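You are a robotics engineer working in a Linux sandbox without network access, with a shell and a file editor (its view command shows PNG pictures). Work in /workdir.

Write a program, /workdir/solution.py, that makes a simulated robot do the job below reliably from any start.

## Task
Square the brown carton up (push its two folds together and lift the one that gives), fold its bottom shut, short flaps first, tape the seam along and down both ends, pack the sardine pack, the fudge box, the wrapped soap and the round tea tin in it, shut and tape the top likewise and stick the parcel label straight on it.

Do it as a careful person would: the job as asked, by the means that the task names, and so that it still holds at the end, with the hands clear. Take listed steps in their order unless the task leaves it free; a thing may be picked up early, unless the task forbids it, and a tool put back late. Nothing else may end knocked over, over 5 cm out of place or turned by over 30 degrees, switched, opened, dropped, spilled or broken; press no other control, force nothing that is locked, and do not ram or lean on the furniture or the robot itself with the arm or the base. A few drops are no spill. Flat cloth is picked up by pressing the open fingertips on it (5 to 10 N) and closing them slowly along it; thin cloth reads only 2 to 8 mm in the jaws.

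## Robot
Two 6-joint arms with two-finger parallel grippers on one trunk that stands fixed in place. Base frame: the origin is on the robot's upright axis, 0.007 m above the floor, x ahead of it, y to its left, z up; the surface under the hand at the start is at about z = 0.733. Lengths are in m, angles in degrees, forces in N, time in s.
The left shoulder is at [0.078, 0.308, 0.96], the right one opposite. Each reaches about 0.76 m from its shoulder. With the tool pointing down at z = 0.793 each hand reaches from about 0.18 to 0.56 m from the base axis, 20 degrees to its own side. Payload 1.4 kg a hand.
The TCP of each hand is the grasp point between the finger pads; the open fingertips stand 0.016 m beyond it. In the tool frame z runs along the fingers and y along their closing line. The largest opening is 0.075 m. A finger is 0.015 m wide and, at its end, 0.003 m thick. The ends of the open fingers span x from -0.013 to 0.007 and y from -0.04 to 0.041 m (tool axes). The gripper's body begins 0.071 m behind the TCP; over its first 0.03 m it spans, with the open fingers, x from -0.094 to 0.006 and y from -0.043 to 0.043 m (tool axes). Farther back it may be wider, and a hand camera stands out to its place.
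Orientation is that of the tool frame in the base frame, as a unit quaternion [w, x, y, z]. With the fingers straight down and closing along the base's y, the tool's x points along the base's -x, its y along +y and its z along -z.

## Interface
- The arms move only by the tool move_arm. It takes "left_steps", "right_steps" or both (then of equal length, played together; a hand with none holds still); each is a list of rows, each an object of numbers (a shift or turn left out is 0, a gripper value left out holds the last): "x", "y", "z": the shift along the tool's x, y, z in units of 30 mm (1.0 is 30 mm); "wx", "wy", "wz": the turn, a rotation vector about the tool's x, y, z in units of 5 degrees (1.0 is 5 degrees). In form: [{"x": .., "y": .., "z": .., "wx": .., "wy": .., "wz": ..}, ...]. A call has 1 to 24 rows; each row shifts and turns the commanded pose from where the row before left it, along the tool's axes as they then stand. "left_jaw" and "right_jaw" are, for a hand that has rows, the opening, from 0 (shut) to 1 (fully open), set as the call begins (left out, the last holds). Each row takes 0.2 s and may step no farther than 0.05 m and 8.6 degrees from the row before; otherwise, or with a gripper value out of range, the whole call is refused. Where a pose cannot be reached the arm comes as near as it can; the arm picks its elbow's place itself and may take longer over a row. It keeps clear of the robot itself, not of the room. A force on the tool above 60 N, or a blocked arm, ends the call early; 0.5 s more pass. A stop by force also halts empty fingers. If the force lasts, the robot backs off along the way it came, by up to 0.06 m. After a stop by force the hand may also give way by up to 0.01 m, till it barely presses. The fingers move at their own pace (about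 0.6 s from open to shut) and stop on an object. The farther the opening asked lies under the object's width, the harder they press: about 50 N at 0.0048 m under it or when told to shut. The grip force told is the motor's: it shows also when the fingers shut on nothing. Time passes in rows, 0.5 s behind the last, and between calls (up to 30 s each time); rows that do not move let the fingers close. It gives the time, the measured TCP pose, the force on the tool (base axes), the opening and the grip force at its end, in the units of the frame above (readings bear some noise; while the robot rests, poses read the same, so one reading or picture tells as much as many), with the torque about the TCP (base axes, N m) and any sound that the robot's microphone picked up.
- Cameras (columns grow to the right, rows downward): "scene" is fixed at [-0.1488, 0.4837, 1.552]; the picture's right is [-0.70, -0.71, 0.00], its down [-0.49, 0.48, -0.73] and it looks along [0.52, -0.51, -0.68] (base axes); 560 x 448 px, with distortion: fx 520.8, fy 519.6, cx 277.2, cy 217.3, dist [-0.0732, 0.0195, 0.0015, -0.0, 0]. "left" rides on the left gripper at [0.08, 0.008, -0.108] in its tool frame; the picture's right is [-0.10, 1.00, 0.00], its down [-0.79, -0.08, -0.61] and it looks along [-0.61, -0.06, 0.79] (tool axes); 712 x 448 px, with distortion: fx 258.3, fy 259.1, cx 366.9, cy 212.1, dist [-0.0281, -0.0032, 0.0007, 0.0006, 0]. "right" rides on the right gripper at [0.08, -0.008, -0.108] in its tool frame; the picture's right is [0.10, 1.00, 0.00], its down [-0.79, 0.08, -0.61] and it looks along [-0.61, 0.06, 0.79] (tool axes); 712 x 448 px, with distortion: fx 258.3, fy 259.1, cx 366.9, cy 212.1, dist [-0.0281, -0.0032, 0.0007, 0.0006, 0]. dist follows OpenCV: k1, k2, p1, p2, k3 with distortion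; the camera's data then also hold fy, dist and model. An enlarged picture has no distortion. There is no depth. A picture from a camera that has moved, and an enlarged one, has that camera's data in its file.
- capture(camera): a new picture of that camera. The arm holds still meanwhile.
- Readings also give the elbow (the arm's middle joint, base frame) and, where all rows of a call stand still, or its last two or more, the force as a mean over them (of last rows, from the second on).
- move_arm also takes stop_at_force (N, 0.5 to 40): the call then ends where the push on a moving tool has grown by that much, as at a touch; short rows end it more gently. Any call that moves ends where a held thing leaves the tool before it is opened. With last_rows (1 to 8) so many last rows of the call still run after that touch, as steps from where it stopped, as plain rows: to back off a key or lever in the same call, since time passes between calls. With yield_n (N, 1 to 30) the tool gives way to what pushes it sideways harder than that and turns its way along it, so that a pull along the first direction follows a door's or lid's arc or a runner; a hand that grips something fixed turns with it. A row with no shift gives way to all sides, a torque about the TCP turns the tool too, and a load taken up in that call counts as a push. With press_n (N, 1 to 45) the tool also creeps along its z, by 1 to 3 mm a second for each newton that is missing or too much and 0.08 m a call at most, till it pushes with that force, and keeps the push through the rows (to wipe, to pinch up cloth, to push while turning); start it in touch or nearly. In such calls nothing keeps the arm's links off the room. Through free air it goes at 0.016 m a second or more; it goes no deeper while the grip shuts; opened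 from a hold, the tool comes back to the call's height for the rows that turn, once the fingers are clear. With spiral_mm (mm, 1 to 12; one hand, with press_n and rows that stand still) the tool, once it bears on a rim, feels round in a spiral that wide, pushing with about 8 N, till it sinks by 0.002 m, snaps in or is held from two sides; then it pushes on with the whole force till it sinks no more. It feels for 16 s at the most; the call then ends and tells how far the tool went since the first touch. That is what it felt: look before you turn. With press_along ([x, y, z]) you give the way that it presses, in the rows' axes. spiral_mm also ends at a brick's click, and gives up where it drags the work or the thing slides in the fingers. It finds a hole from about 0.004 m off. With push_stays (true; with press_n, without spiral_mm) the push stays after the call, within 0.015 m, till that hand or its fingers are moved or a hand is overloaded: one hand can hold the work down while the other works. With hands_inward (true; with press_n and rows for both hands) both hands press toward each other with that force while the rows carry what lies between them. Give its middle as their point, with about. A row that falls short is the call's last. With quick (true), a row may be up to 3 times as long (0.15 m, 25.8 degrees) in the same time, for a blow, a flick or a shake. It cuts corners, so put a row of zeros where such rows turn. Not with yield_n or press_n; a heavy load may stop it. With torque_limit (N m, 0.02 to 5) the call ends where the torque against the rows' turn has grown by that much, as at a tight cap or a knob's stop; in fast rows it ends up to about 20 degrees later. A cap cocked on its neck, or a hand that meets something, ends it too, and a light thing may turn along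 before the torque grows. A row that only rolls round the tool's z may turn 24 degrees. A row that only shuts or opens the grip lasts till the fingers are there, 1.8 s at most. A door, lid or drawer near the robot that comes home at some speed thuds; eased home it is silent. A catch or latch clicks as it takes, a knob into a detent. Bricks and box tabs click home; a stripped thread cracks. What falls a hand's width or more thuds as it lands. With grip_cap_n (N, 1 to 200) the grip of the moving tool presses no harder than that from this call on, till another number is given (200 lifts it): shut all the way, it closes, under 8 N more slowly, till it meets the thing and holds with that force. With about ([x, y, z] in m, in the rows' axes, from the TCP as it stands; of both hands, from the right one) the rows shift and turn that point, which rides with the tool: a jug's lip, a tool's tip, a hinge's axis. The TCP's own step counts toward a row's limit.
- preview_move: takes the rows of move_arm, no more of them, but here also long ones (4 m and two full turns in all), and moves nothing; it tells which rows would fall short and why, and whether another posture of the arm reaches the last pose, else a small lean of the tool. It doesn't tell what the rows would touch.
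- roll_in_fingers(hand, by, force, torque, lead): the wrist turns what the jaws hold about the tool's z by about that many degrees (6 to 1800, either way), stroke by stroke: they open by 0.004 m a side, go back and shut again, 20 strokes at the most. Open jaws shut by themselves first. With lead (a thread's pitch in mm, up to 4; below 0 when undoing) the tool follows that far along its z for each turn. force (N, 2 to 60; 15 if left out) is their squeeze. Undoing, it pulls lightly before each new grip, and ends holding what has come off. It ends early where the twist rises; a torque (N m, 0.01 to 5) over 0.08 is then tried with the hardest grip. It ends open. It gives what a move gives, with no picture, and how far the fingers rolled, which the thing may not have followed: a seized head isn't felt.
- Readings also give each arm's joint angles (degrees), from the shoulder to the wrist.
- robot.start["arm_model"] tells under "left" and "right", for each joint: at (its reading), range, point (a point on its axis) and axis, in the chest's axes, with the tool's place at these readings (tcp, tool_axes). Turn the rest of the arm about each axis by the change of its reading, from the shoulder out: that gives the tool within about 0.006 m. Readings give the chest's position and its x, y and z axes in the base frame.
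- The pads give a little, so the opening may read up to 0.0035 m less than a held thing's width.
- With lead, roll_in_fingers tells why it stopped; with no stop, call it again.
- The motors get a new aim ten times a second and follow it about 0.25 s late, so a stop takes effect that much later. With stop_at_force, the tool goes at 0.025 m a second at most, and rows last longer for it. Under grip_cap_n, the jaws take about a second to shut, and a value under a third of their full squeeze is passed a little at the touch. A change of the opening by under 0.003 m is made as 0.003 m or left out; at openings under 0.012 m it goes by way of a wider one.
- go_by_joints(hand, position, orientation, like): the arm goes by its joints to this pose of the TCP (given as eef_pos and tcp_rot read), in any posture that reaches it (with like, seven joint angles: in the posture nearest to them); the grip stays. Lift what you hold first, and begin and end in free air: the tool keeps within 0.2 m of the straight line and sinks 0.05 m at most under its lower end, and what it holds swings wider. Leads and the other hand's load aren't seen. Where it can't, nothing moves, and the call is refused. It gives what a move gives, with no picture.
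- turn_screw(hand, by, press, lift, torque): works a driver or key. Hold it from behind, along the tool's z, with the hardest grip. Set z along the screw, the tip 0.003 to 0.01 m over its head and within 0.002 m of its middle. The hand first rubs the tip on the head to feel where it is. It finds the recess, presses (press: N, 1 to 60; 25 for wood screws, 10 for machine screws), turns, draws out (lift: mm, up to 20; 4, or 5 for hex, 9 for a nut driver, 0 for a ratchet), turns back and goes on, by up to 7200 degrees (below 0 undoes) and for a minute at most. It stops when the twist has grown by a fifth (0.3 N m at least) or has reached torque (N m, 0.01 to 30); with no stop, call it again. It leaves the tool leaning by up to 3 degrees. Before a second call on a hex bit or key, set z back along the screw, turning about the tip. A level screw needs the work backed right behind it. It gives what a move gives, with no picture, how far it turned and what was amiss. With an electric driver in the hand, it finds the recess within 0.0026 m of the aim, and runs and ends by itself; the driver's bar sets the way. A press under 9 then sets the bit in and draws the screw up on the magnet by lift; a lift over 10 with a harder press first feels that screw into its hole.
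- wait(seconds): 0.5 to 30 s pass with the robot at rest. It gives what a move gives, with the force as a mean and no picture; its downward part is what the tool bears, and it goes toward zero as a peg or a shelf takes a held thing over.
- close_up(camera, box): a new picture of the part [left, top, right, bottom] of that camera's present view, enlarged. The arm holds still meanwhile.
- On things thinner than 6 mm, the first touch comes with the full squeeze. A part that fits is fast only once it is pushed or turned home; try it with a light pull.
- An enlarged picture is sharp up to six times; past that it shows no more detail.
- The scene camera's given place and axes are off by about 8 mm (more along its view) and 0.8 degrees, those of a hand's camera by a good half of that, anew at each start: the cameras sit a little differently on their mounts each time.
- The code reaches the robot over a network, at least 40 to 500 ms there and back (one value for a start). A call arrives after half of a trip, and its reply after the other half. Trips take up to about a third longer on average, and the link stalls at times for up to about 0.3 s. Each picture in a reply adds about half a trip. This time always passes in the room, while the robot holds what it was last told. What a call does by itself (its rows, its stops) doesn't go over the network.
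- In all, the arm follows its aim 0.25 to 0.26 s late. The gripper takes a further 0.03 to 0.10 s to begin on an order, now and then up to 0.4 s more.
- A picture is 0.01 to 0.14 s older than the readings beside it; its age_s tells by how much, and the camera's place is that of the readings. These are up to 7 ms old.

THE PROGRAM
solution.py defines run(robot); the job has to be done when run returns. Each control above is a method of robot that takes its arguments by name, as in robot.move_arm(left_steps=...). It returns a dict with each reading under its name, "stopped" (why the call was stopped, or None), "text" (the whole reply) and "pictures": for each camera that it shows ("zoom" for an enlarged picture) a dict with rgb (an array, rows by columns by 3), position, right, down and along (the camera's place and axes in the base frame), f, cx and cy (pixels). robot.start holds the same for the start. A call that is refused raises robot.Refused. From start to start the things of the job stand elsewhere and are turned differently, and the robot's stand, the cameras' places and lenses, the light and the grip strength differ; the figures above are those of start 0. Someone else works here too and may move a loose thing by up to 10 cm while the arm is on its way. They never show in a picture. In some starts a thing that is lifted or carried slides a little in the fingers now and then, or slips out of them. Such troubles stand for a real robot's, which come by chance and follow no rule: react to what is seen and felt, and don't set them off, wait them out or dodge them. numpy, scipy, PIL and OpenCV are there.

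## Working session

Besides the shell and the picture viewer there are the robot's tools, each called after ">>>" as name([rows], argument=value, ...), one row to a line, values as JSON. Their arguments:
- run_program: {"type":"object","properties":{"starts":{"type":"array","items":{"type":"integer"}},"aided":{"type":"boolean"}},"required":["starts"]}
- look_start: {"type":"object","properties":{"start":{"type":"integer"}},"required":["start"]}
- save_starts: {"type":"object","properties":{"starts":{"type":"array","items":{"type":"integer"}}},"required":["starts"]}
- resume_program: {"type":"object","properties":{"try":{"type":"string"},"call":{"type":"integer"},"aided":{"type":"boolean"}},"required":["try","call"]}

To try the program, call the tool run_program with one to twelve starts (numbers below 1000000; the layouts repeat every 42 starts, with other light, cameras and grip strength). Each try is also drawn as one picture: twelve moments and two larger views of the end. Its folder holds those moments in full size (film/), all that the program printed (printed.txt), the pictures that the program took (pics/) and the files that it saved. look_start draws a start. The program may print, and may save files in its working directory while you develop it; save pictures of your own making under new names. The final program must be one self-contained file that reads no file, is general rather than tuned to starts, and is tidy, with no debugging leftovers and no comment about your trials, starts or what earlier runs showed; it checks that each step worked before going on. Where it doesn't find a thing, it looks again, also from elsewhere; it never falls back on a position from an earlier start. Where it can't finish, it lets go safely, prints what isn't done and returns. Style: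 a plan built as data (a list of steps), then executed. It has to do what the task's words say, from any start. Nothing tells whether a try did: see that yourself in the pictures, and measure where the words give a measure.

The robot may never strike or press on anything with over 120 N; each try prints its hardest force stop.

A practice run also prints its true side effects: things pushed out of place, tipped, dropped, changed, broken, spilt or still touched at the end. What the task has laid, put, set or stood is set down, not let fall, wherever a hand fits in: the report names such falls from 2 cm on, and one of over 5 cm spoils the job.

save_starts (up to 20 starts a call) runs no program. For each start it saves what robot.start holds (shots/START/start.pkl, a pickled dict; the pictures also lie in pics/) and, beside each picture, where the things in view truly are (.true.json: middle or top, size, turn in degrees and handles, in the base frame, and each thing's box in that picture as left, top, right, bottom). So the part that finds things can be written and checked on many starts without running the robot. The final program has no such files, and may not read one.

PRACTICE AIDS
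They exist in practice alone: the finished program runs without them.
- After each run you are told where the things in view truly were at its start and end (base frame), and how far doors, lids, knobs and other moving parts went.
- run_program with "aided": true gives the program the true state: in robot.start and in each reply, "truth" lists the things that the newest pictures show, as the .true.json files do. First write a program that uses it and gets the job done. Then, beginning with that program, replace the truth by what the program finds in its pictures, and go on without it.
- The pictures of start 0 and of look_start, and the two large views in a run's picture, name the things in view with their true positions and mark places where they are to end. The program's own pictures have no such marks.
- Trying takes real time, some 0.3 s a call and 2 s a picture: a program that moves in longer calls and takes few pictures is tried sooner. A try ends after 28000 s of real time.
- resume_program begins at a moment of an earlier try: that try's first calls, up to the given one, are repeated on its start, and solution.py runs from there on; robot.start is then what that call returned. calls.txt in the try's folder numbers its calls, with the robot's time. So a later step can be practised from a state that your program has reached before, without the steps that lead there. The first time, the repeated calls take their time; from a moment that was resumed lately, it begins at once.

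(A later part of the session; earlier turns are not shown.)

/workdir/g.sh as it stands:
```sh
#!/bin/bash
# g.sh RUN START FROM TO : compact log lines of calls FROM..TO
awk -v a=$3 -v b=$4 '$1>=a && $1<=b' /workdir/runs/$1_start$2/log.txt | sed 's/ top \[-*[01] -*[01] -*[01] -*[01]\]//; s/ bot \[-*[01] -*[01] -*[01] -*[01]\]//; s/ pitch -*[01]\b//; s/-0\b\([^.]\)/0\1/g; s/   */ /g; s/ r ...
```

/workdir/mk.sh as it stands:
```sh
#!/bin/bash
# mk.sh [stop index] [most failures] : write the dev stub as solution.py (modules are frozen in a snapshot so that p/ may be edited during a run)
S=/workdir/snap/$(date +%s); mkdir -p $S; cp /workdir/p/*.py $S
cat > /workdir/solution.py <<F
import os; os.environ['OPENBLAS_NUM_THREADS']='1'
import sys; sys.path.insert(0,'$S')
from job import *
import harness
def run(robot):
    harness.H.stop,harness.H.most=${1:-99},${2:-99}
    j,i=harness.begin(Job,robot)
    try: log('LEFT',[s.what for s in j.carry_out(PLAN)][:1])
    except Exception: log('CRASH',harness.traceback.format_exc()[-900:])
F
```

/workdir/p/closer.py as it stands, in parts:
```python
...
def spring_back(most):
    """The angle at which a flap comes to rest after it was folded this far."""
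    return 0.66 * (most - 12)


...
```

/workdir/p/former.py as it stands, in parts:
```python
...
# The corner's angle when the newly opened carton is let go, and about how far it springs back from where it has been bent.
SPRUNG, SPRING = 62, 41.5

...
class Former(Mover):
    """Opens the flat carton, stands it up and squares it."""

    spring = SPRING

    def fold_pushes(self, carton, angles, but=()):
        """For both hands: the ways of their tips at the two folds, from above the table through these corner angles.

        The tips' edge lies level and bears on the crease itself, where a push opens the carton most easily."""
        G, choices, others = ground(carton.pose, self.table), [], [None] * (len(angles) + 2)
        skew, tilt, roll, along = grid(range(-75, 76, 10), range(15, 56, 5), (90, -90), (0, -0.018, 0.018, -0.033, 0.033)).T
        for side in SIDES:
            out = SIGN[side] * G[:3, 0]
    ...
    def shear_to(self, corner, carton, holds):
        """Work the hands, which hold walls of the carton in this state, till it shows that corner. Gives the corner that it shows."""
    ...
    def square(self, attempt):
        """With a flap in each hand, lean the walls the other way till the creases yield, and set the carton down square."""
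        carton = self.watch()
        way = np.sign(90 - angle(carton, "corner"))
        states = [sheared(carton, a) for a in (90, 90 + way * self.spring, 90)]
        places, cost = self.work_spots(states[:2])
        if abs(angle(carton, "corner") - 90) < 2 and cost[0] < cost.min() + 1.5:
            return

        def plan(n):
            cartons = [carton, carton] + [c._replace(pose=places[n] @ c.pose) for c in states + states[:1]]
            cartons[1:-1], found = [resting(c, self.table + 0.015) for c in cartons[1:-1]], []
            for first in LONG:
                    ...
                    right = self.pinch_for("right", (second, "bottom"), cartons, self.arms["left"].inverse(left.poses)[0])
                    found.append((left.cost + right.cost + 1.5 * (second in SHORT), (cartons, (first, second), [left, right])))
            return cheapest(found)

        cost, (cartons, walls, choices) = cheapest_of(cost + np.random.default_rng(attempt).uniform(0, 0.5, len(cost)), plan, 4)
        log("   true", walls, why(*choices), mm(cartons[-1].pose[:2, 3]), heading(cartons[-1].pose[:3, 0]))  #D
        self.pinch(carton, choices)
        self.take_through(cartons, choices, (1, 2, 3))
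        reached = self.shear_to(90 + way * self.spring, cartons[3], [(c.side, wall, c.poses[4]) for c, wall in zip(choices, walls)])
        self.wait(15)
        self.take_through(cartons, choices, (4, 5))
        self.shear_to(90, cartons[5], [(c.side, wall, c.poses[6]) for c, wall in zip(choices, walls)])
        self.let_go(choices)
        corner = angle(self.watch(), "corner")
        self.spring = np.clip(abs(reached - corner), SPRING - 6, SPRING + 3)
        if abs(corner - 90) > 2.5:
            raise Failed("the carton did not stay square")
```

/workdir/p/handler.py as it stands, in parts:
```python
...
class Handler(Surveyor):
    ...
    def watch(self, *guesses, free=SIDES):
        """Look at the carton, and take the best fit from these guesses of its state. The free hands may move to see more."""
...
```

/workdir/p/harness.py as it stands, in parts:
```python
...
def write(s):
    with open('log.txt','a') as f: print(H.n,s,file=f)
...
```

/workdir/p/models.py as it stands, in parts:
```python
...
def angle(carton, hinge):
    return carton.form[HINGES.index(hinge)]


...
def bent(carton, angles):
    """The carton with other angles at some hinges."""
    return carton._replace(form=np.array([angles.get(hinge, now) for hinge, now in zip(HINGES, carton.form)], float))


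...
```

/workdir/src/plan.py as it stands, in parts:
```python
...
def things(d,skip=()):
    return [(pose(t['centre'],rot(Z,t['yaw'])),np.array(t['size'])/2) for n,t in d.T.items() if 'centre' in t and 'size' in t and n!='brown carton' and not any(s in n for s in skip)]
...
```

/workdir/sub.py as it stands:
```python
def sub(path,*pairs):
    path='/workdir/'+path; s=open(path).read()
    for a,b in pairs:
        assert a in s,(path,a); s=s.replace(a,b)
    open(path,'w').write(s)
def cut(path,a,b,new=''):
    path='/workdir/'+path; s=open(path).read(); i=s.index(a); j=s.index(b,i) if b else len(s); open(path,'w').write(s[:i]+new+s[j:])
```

```bash
cd /workdir && sed -n 1,125p p/closer.py; ./g.sh 084 5 305 482 | cut -c1-200
```

```text
from former import *

# ---------------------------------------------------------------- folding the flaps shut

# What it takes at a fingertip to fold a short flap and a long one.
FLAP_FORCES = 3.5, 6.5

# A long flap keeps the short ones down when it is half shut. Two that are no more than ajar can be pressed shut with one open hand.
HALF_SHUT, AJAR = 50, 40

# The middle of the fingers' slanting backs, in the tool frame.
BACKS = np.array([-0.048, 0, -0.0235])


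def spring_back(most):
    """The angle at which a flap comes to rest after it was folded this far."""
    return 0.66 * (most - 12)


def seam_frame(carton):
    """A level frame in the middle of the upper end's shut face, with x along the seam towards the robot's left."""
    along = unit(carton.pose[:3, 0] * [1, 1, 0])
    middle = np.mean([carton_plates(carton)[wall].pose[:3, 3] for wall in WALLS], 0) + (HEIGHT + CARD) / 2 * Z
    return pose(middle, axes(Z, along * np.sign(along @ [-0.5, 0.87, 0])))


def touching(plate, points, turns):
    """Tool poses with the shut tips at points on a plate, backed off till the hand just touches it; and by how far."""
    balls, poses = np.vstack(hand_parts(0)), tip_at(apply(plate.pose, points), turns)
    local = carry(inv(plate.pose) @ poses, balls)
    over = (np.abs(local[..., 0]) < plate.half[0] + 0.004) & (np.abs(local[..., 2]) < plate.half[2] + 0.006)
    back = np.where(over, plate.half[1] + balls[:, 3] - local[..., 1], 0).max(-1)
    return pose(back[..., None] * plate.pose[:3, 1]) @ poses, back


class Closer(Former):
    """Folds an end of the carton shut."""

    def stroke(self, side, hinge, cartons, turns, spots, prefer, others, swept=()):
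        """The best way for a hand to come to a flap and push it through the carton's states, while the other arm takes these postures.

        Of the turns, one is picked for the stroke's second half, and then another to begin with."""
        plates = [carton_plates(carton) for carton in cartons]
        flaps, solids, count = [P.pop(hinge) for P in plates], self.solids("carton"), len(cartons)
        plates[-1].update(enumerate(swept))

        def stages_for(numbers, runs, spots):
            poses, backs = zip(*[touching(flaps[n], spots, R) for n, R in zip(numbers, runs)])
            stages = [Stage(P, 0, solids, list(plates[n].values()), other=others[n]) for n, P in zip(numbers, poses)]
            return stages, (np.array(backs) ** 2).mean(0) / 0.015 ** 2

        stages, cost = stages_for(range(count // 2 + 1, count), [turns] * count, spots)
        best = self.choose(side, stages, prefer + cost).index
        swing = logm(turns[best].T @ turns)
        near = np.flatnonzero((np.linalg.norm(swing, axis=1) < 1) & (spots == spots[best]).all(1))
        shares = np.clip(1.2 - 1.2 * np.arange(count) / (count // 2 + 1), 0, 1)
        stages, cost = stages_for(range(count), [turns[best] @ expm(share * swing[near]) for share in shares], spots[best])
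        outward = flaps[0].pose[:3, 1]
        coming = [Stage(pose(0.03 * outward + 0.05 * Z) @ stages[0].poses, 0, solids + shape("carton", cartons[0]), other=others[0]),
                  stages[0]._replace(poses=pose(0.015 * outward) @ stages[0].poses)]
        return self.choose(side, coming + stages, 0.5 * (prefer[near] + prefer[best]) + cost + (swing[near] ** 2).sum(1))

    def short_strokes(self, carton, end, most):
        """The hands push the short flaps towards each other at their middles, which leaves the carton square and in place."""
        along, plates = seam_frame(carton)[:3, 0], carton_plates(carton)
        hinges = [(wall, end) for wall in sorted(SHORT, key=lambda wall: -plates[wall].pose[:3, 3] @ along)]
        cartons = [bent(carton, dict(zip(hinges, pair))) for pair in np.linspace([angle(carton, hinge) for hinge in hinges], most, 9)]
        choices, others, spots = [], [None] * 9, np.tile((0.06 - FLAP / 2) * Z, (len(ANY_TURN), 1))
        for side, hinge in zip(SIDES, hinges):
            choices.append(self.stroke(side, hinge, cartons, ANY_TURN, spots, np.zeros(len(spots)), others))
            others = self.arms[side].inverse(choices[-1].poses[2:])[0]
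        return hinges, cartons, choices

    def bridge(self, carton, hinge, others):
        """The right hand's way to hold both short flaps down with its fingers' slanting backs, while the left one bends a long flap."""
        S = seam_frame(carton)
        aside = -carton_plates(carton)[hinge[0]].pose[:3, 1]
        lean, twist, off = grid(range(-12, 13, 4), range(-20, 21, 4), (0.014, 0.02, 0.026, 0.032, 0.038)).T
        turns = S[:3, :3] @ rot(Z, 180 + twist) @ rot(X, lean) @ rot(Y, 225)
        down = pose(S[:3, 3] + off[:, None] * aside - 0.001 * Z - turns @ BACKS, turns)
        held = carton_plates(bent(carton, {hinge: HALF_SHUT}))
        stages = [Stage(P, 0, self.solids("carton"), [held[wall, hinge[1]] for wall in LONG], other=q) for q in others for P in (pose(0.1 * Z) @ down, down)]
        return self.choose("right", stages, (twist / 30) ** 2 + (lean / 25) ** 2)

    def long_bend(self, carton, hinge, waiting=None):
        """How the left hand bends a long flap in its jaws, which doesn't shove the carton as a push would; and the carton then.

        The right hand holds the short flaps down, unless it is waiting in the given posture on the other long flap."""
        carton = bent(carton, {(wall, hinge[1]): 90 for wall in SHORT})
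        if angle(carton, hinge) > AJAR - 8:
            return [], carton
        cartons = [bent(carton, {hinge: a}) for a in (*np.linspace(angle(carton, hinge), HALF_SHUT, 3), HALF_SHUT + 21)]
        if flap_angles(carton, LONG, hinge[1]).max() > 20:
            return [self.pinch_for("left", hinge, cartons, [waiting] * 5, slip_out=True)], cartons[-1]
        waiting = self.arms["right"].inverse(self.bridge(carton, hinge, [None]).poses[1])[0]
        pinch = self.pinch_for("left", hinge, cartons, [waiting] * 4, slip_out=True)
        return [pinch, self.bridge(carton, hinge, self.arms["left"].inverse(pinch.poses[[1, 3]])[0])], cartons[-1]

    def long_stroke(self, carton, hinge, other=None):
        """The right tip's way to shut a bent long flap, leaving room for the other one to follow; and the carton's states."""
        cartons, along = [bent(carton, {hinge: a}) for a in np.linspace(angle(carton, hinge), 91, 3)], seam_frame(carton)[:3, 0]
        turns, off = np.tile(ANY_TURN, (3, 1, 1)), np.repeat([0.01, -0.015, -0.04], len(ANY_TURN))
        spots = np.outer(off * np.sign(carton_plates(carton)[hinge].pose[:3, 0] @ along), X) + (0.064 - FLAP / 2) * Z
        prefer, facing = 8 * np.maximum(0, 0.4 - turns[:, :, 2] @ along) ** 2 + ((off + 0.02) / 0.05) ** 2, (LONG[hinge[0] == LONG[0]], hinge[1])
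        swept = [carton_plates(bent(carton, {facing: a}))[facing] for a in (35, 55, 75) if a > angle(carton, facing)]
        return self.stroke("right", hinge, cartons, turns, spots, prefer, [other, None, None], swept), cartons

    def long_cost(self, carton, hinges):
        """What it costs to fold the long flaps in this order. One that is bent already should come first."""
        cost, waiting = max(0, angle(carton, hinges[1]) - angle(carton, hinges[0]) - 5) / 2, None
        for hinge in hinges:
            choices, carton = self.long_bend(carton, hinge, waiting)
            stroke, (*_, carton) = self.long_stroke(carton, hinge)
            cost, waiting = cost + sum(choice.cost for choice in choices + [stroke]), self.arms["right"].inverse(stroke.poses[-1])[0]
        return cost

    def push_flaps(self, hinges, cartons, ways):
        """Take the hands along their ways, a pose for each state of the carton, and push as hard as their flaps need."""
        hinges, force = dict(zip(ways, hinges)), FLAP_FORCES[hinges[0][0] in LONG]
        for n, carton in enumerate(cartons[1:], 1):
            inward = {side: -carton_plates(carton)[hinge].pose[:3, 1] for side, hinge in hinges.items()}
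            self.things["carton"] = bent(self.carton, {hinge: max(spring_back(angle(carton, hinge)), angle(self.carton, hinge)) for hinge in hinges.values()})
            for _ in range(4):
                self.creep({side: way[n] for side, way in ways.items()}, 0.005, 2, 6, inward, speed=0.06, push={side: force * inward[side] for side in ways})
                behind = np.mean([self.lag(side) @ inward[side] for side in ways])
310 see 0.81/0.81 548 [414 -217 136] yaw 114 c 88 top [1 2 0 2] bot [-1 -2 -1 3] ERR [2 -4 -3] 0
310 STEP 4 square | sim 573 wall 1243 cpu 132
316 see 0.81/0.81 549 [414 -217 136] yaw 114 c 88 top [1 2 1 2] bot [-1 -2 -1 3] ERR [2 -4 -2] 0
316 crease ((right 4.14 margin 12 lack [0 0 0 0.6 0.9 0.3 0] q [35 4 -9 76 -5 12]))
323 see 0.80/0.80 549 [415 -215 135] yaw 114 c 88 top [1 2 -1 3] bot [0 -2 -1 2] ERR [3 -2 -4] -0.2
329 ([-1 0 -1] [1 0 -1]) TRUE [414 -215 138] yaw 117 c 86 bot [56 -1 0 -2]
336 see 0.81/0.81 628 [419 -218 135] yaw 116 c 87 top [1 2 0 1] bot [30 -2 -1 0] ERR [3 -4 -3] -0.3
336 crease ((right 5.04 margin 6 lack [0 0 0 0.7 0.9 0.4 0] q [-11 17 -24 82 12 -32]))
341 see 0.78/0.78 679 [419 -218 135] yaw 116 c 87 top [1 2 1 2] bot [30 -2 -1 0] ERR [3 -4 -3] -0.1
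348 ([-1 1 -1] [-2 2 0]) TRUE [410 -216 139] yaw 118 c 84 bot [30 -5 56 -2]
355 see 0.82/0.82 662 [414 -219 134] yaw 119 c 84 top [1 2 0 0] bot [30 -2 32 -1] ERR [3 -3 -4] -0.1
355 STEP 5 crease_short | sim 650 wall 1317 cpu 136
361 see 0.82/0.82 663 [414 -219 134] yaw 119 c 84 top [0 2 0 0] bot [31 -2 32 -1] ERR [2 -3 -4] -0.1
361 short ((l 0.8) (r 0.4))
367 see 0.82/0.82 572 [415 -217 135] yaw 120 c 84 top [0 2 0 1] bot [30 -2 32 -2] ERR [3 -1 -4] 0.1
371 push 1 3.5 (([1 0 2] [1 -2 -2]) ([-2 3 0] [-2 3 0]))
373 push 2 3.64 (([1 -6 -4] [2 -4 -5]) ([-4 8 -4] [-3 4 -1]))
374 (56 57) TRUE [414 -219 138] yaw 119 c 84 bot [50 -3 48 -4]
376 push 3 5.15 (([4 -9 -9] [3 -6 -9]) ([-4 9 -11] [-3 5 -4]))
378 push 3 7.77 (([4 -7 -6] [3 -7 -11]) ([-3 8 -10] [-3 7 -6]))
379 push 3 9.81 (([3 -6 -4] [3 -7 -12]) ([-2 8 -9] [-3 8 -8]))
381 push 3 11.6 (([3 -5 -2] [4 -8 -14]) ([-2 8 -9] [-4 8 -10]))
382 strain left:(102 14) right:(63 15) 2
383 strain left:(108 14) right:(73 17) 1
383 push 4 13.1 (([1 -10 -10] [3 -8 -18]) ([-6 7 -13] [-3 6 -11]))
384 strain left:(112 15) right:(78 18) 1
385 strain left:(115 15) right:(81 19) 1
385 push 4 14 (([2 -10 -9] [4 -8 -20]) ([-5 6 -11] [-4 7 -11]))
386 strain left:(115 15) right:(81 19) 1
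387 strain left:(115 15) right:(83 20) 1
387 push 4 14 (([2 -10 -8] [4 -8 -20]) ([-5 6 -11] [-3 8 -12]))
388 strain left:(115 15) right:(82 20) 1
389 strain left:(116 15) right:(84 20) 1
389 push 4 14 (([2 -9 -8] [4 -8 -20]) ([-5 5 -10] [-3 8 -13]))
390 (81 82) TRUE [417 -217 138] yaw 119 c 84 bot [70 -8 66 -10]
391 strain left:(130 20) right:(66 15) 2
392 strain left:(131 19) right:(87 21) 1
392 push 5 14 (([-8 -17 -14] [1 -7 -21]) ([-15 3 -19] [-4 5 -13]))
393 strain left:(130 20) right:(85 20) 1
394 strain left:(136 20) right:(84 19) 1
394 push 5 14 (([-7 -17 -10] [1 -7 -22]) ([-15 3 -18] [-3 4 -15]))
395 strain left:(135 21) right:(84 19) 1
396 strain left:(135 20) right:(83 19) 1
396 push 5 14 (([-6 -17 -10] [1 -7 -22]) ([-14 2 -18] [-3 5 -16]))
397 strain left:(135 20) right:(83 19) 1
398 strain left:(135 20) right:(82 18) 1
398 push 5 14 (([-6 -16 -9] [1 -7 -21]) ([-13 2 -18] [-2 5 -16]))
399 strain left:(147 23) right:(82 15) 2
400 strain left:(156 25) right:(82 15) 1
400 push 6 14 (([-6 -18 -18] [1 -6 -24]) ([-16 3 -26] [2 2 -21]))
401 strain left:(156 25) right:(82 15) 1
402 strain left:(157 26) right:(84 16) 1
402 push 6 14 (([-9 -19 -17] [0 -5 -24]) ([-18 2 -23] [2 1 -21]))
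403 strain left:(157 26) right:(84 17) 1
404 strain left:(158 26) right:(92 20) 1
404 push 6 14 (([-9 -19 -16] [0 -5 -24]) ([-17 2 -21] [0 1 -21]))
405 strain left:(158 26) right:(92 19) 1
406 strain left:(158 26) right:(96 21) 1
406 push 6 14 (([-9 -19 -15] [0 -5 -24]) ([-16 4 -21] [-1 0 -21]))
407 (107 107) TRUE [431 -211 136] yaw 119 c 85 bot [75 -9 71 -13]
408 strain left:(159 28) right:(96 17) 2
409 strain left:(163 29) right:(97 17) 1
409 push 7 14 (([-16 -20 -26] [-2 -2 -21]) ([-23 1 -30] [3 -4 -23]))
410 strain left:(163 29) right:(99 18) 1
411 strain left:(178 31) right:(102 20) 1
411 push 7 14 (([-16 -19 -25] [-1 -4 -25]) ([-22 1 -29] [2 -4 -23]))
412 strain left:(178 31) right:(102 20) 1
413 strain left:(176 30) right:(105 21) 1
413 push 7 14 (([-16 -19 -24] [-1 -4 -25]) ([-21 1 -29] [1 -5 -22]))
414 strain left:(176 31) right:(104 21) 1
415 strain left:(176 31) right:(105 21) 1
415 push 7 14 (([-17 -19 -23] [-2 -4 -25]) ([-20 2 -27] [1 -5 -22]))
416 FAILED fold_short a flap does not give (fold_short:167 push_flaps:135)
419 at failure TRUE [411 -225 138] yaw 119 c 90 bot [52 -1 47 -1]
429 see 0.74/0.74 587 [415 -227 136] yaw 118 c 90 top [0 6 0 2] bot [49 -3 68 0] ERR [3 -2 -2] -0.2 [1 -1 4 1 0 1 -1 24 1]
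435 see 0.75/0.75 587 [415 -227 136] yaw 118 c 91 top [0 6 0 3] bot [48 -3 68 0] ERR [3 -3 -2] -0.2 [1 -1 5 1 0 0 -2 24 1]
438 see 0.75/0.75 586 [415 -227 136] yaw 118 c 91 top [0 7 0 3] bot [48 -3 68 0] ERR [3 -3 -2] -0.2 [1 -1 5 1 0 0 -2 24 1]
441 see 0.76/0.76 588 [415 -227 136] yaw 118 c 91 top [0 7 0 3] bot [48 -3 68 0] ERR [3 -3 -2] -0.2 [1 -1 5 1 0 0 -1 24 1]
441 STEP 5 crease_short | sim 745 wall 1432 cpu 144
447 see 0.76/0.76 586 [415 -227 136] yaw 118 c 91 top [0 7 0 3] bot [48 -3 68 0] ERR [3 -3 -2] -0.2 [1 -1 5 1 0 0 -2 24 1]
447 short ((l 0.7) (r 0.5))
454 see 0.75/0.75 519 [415 -225 136] yaw 118 c 90 top [1 6 0 3] bot [49 -3 67 -1] ERR [3 -1 -2] -0.2 [1 0 5 0 1 1 -2 23 0]
458 push 1 3.5 (([2 0 4] [1 -2 -3]) ([0 -3 3] [-1 0 -3]))
459 push 2 2.94 (([0 -3 3] [0 -2 -3]) ([-1 -1 3] [-1 0 -2]))
460 (69 84) TRUE [413 -223 138] yaw 119 c 90 top [1 1 0 2] bot [74 -1 87 -1]
462 push 3 2.44 (([1 -4 3] [1 -3 -4]) ([-2 0 1] [0 0 -3]))
464 push 4 2.16 (([2 -5 3] [1 -3 -4]) ([-2 0 1] [0 0 -2]))
465 (90 100) TRUE [414 -223 138] yaw 119 c 90 top [1 1 0 2] bot [96 -1 102 -1]
466 push 5 2 (([2 3 -2] [1 -2 -4]) ([-3 0 0] [0 0 -3]))
468 push 6 2.16 (([0 1 0] [0 0 -3]) ([-3 2 1] [0 0 -2]))
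469 (111 116) TRUE [414 -223 138] yaw 119 c 90 top [1 1 0 2] bot [114 -1 119 -1]
470 push 7 2 (([0 1 4] [-1 1 -2]) ([-3 1 -2] [1 -1 -4]))
472 push 8 2 (([0 1 7] [-1 2 0]) ([-2 1 -2] [1 -1 -3]))
473 (132 132) TRUE [414 -223 138] yaw 119 c 90 top [1 1 0 2] bot [137 -1 132 -1]
480 see 0.83/0.83 561 [416 -227 135] yaw 118 roll -179 c 90 top [1 8 0 1] bot [81 -2 78 -1] ERR [1 -4 -3] -0.5 [1 0 6 0 1 -1 0 0 0]
480 STEP 6 fold_short | sim 808 wall 1482 cpu 147
```

```bash
cd /workdir && sed -n 126,229p p/closer.py | grep -v "#D"
```

```text
                force = np.clip(force + 200 * behind, 2, 14)
                if behind < (0.003 if carton is cartons[-1] else 0.008):
                    break
            if behind > 0.015:
                self.move({side: way[n::-1] for side, way in ways.items()})
                raise Failed("a flap does not give")

    def crease_short(self, attempt):
        """Bend the short bottom flaps in between the long ones, held in the jaws: a push on them would flatten the carton again."""
        for hinge in ((wall, "bottom") for wall in SHORT):
            carton = self.watch()
            if angle(carton, hinge) < 24:
                cartons = [bent(carton, {hinge: a}) for a in (angle(carton, hinge), 25, 42, 57, 33)]
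                choice = cheapest(self.pinch_for(side, hinge, cartons) for side in SIDES)
                self.make_way(choice)
                self.pinch(carton, [choice])
                self.creep({choice.side: choice.poses[2:5]}, 0.003, 2, 4, speed=0.07, push={choice.side: -Z})
                self.wait(2)
                self.move({choice.side: choice.poses[5]}, 0.07)
                self.things["carton"] = cartons[-1]
                self.let_go([choice])
        if flap_angles(self.watch(), SHORT, "bottom").min() < 22:
            raise Failed("a short flap did not stay bent")

    def fold_short(self, attempt, end):
        """Fold the short flaps in, and on beyond shut, so that they spring back as little as may be."""
        carton = self.watch()
        if flap_angles(carton, SHORT, end).min() < 62:
            hinges, cartons, choices = self.short_strokes(carton, end, 132 if end == "bottom" else 116)
            self.come_to(choices)
            self.check_still(carton)
            self.move({c.side: c.poses[1] for c in choices})
            self.creep({c.side: c.poses[2] for c in choices}, 0.003, 2, 4, speed=0.06)
            self.push_flaps(hinges, cartons, {c.side: c.poses[2:] for c in choices})
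            self.wait(2)
            back = [n for n, c in enumerate(cartons, 2) if angle(c, hinges[0]) > 90][::-1]
            self.move({c.side: [*c.poses[back], self.drawn_back(c.side, c.poses[back[-1]], 0.11)] for c in choices})
            self.step_back()
            if flap_angles(self.watch(), SHORT, end).min() < 60 - 3 * attempt:
                raise Failed("the short flaps sprang back too far")

    def let_rise(self, hinge):
        """Take the right tip off a long flap, along the way on which that springs back."""
        rise = np.array([(0.002, 0.017), (0.009, 0.033), (0.02, 0.05)]) @ [carton_plates(self.carton)[hinge[0]].pose[:3, 1], Z]
        self.bias["right"] = np.zeros(6)
        self.move({"right": self.hand("right")}, rest=1)
        self.move({"right": pose(rise) @ self.hand("right")}, 0.06)
        self.things["carton"] = bent(self.carton, {hinge: spring_back(90)})
        self.move({"right": self.drawn_back("right", self.hand("right"), 0.04)})

    def shut_long(self, hinge, held):
        """Fold a long flap, and leave the right tip on it. That tip may be holding the other one down at first."""
        carton = self.carton
        choices, after = self.long_bend(carton, hinge, held and self.joints("right"))
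        if choices:
            pinch = choices[0]
            if not held:
                self.make_way(pinch)
            self.pinch(carton, [pinch])
            for bridge in choices[1:]:
                self.come_to([bridge])
                self.creep({"right": bridge.poses[1]}, 0.003, 3, 5, speed=0.07, push={"right": -2 * Z})
                self.creep({"left": pinch.poses[2:4]}, 0.004, 2, 5, speed=0.05, push={"left": -5 * Z})
                self.move({"right": bridge.poses[0]})
            self.creep({"left": pinch.poses[2 * len(choices):5]}, 0.004, 2, 5, speed=0.05, push={"left": -5 * Z})
            self.things["carton"] = after
        if held:
            self.let_rise(held)
        if angle(self.watch(free=()), hinge) < angle(after, hinge) - 14:
            raise Failed("a long flap did not bend")
        stroke, cartons = self.long_stroke(self.carton, hinge, self.joints("left"))
        self.come_to([stroke])
        self.move({"right": stroke.poses[1]})
        self.creep({"right": stroke.poses[2]}, 0.003, 2, 4, speed=0.06)
        if choices:
            self.move({"right": stroke.poses[2]}, rest=1, push={"right": -7 * Z})
            self.release("left", LOOSE)
            self.move({"left": self.hand("left") @ inv(pinch.poses[-2]) @ pinch.poses[-1]})
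        self.push_flaps([hinge], cartons, {"right": stroke.poses[2:]})
        self.move({"right": stroke.poses[-1]}, rest=4, push={"right": -9 * Z})
        self.things["carton"] = bent(self.carton, {hinge: 90})

    def fold_long(self, attempt, end):
        """Fold the long flaps over the short ones."""
        carton = self.watch()
        if flap_angles(carton, LONG, end).min() < AJAR:
            first, second = min(([(wall, end) for wall in walls] for walls in (LONG, LONG[::-1])), key=lambda hinges: self.long_cost(carton, hinges))
            self.shut_long(first, None)
            self.shut_long(second, first)
            self.let_rise(second)
            self.step_back()
            if flap_angles(self.watch(), LONG, end).min() < AJAR:
                raise Failed("the long flaps sprang back too far")
```

```bash
cd /workdir && for s in 0 3 5 6; do echo "start $s:"; ./g.sh 084 $s 150 400 | grep -E "TRUE|STEP|FAILED| see " | sed -E 's/^([0-9]+) .*TRUE.* c ([0-9]+).*/\1:T\2/; s/^([0-9]+) see .* c ([0-9]+).*/\1:s\2/; s/ \|.*//; s/\(.*//' | paste -sd' ' | cut -c1-900; done
```

```text
start 0:
153:T69 155:T99 157:T87 162:s87 169:s86 176:T64 178:T64 180:T62 182:T58 184:T57 190:s60 190 STEP 3 open_up 196:s60 204:s64 204 FAILED square the carton was moved  207:T58 220:s58 226:s58 226 STEP 3 open_up 232:s58 239:s59 245:T57 247:T89 249:T130 252:T89 254:T89 257:s90 265:s88 265 STEP 4 square 271:s88 277:s89 284:T89 291:s88 297:s88 304:T87 311:s86 311 STEP 5 crease_short 317:s86 324:s86 331:T86 334:T88 338:T88 342:T88 349:s88 349 STEP 6 fold_short 355:s88 361:s89 374:T88 377:s89 390:T89 397:s89
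start 3:
152:T73 154:T109 156:T103 161:s104 168:s103 175:T90 177:T72 179:T71 181:T70 183:T61 189:s61 189 STEP 3 open_up 195:s61 201:s61 207:T59 209:T88 211:T126 214:T89 216:T89 219:s89 223:s88 227:s90 235:s87 235 FAILED square the carton did not stay square  238:T87 250:s87 256:s87 256 STEP 3 open_up 262:s87 269:s88 275:T87 277:T89 279:T128 282:T90 284:T90 287:s90 295:s89 295 STEP 4 square 301:s89 307:s90 314:T88 321:s87 326:s88 332:T87 339:s86 339 STEP 5 crease_short 345:s86 351:s86 357:T86 360:T87 363:T88 368:T87 375:s88 375 STEP 6 fold_short 381:s88 387:s88 400:T88
start 5:
150:s1 157:T2 164:T69 166:T95 168:T83 173:s78 179:s78 185:T68 187:T64 189:T60 191:T59 193:T53 199:s54 199 STEP 3 open_up 205:s54 213:s54 219:T52 221:T85 223:T125 226:T87 228:T87 231:s88 235:s89 239:s89 248:s85 248 FAILED square the carton did not stay square  251:T84 263:s85 269:s85 269 STEP 3 open_up 275:s85 283:s84 289:T84 291:T90 293:T129 296:T89 298:T89 301:s90 310:s88 310 STEP 4 square 316:s88 323:s88 329:T86 336:s87 341:s87 348:T84 355:s84 355 STEP 5 crease_short 361:s84 367:s84 374:T84 390:T84
start 6:
156:T85 161:s86 168:s85 174:T82 176:T67 178:T64 180:T62 182:T54 188:s54 188 STEP 3 open_up 194:s54 200:s56 206:T54 208:T88 210:T129 213:T89 215:T89 218:s90 226:s89 226 STEP 4 square 232:s89 237:s89 244:T89 251:s88 256:s89 263:T87 270:s87 270 STEP 5 crease_short 276:s87 283:s88 289:T87 292:T87 296:T88 301:T87 308:s88 308 STEP 6 fold_short 314:s88 321:s88 337:T88 340:s86 351:T88 357:s88 363:T88 369:s87 383:T88 393:s88 393 STEP 7 fold_long 399:s88
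```

```bash
cd /workdir && cat > /tmp/e4.py <<'E'
from sub import *
sub('p/former.py',('SPRUNG, SPRING = 62, 41.5','SPRUNG, SPRING = 60, 44.5'),
('''squares it."""

    spring = SPRING
''','''squares it."""
'''),
('(90, 90 + way * self.spring, 90)','(90, 90 + way * (SPRING + 2), 90)'),
('        reached = self.shear_to(90 + way * self.spring,','        self.shear_to(90 + way * SPRING,'),
('''        corner = angle(self.watch(), "corner")
        self.spring = np.clip(abs(reached - corner), SPRING - 6, SPRING + 3)
        if abs(corner - 90) > 2.5:''','''        if abs(angle(self.watch(), "corner") - 90.5) > 2.5 + 0.7 * attempt:'''))
s=open('p/closer.py').read()
line='''            self.things["carton"] = bent(self.carton, {hinge: max(spring_back(angle(carton, hinge)), angle(self.carton, hinge)) for hinge in hinges.values()})
'''
assert line in s
s=s.replace(line,'').replace('''else 0.008):
                    break
''','''else 0.008):
                    rest = {hinge: max(spring_back(angle(carton, hinge)), angle(self.carton, hinge)) for hinge in hinges.values()}
                    self.things["carton"] = bent(self.carton, rest)
                    break
''')
open('p/closer.py','w').write(s)
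E
PYTHONPATH=. python3 /tmp/e4.py
cd p && python3 -c "import job" && cd .. && ./mk.sh 99 5
```

```text
(no output)
```

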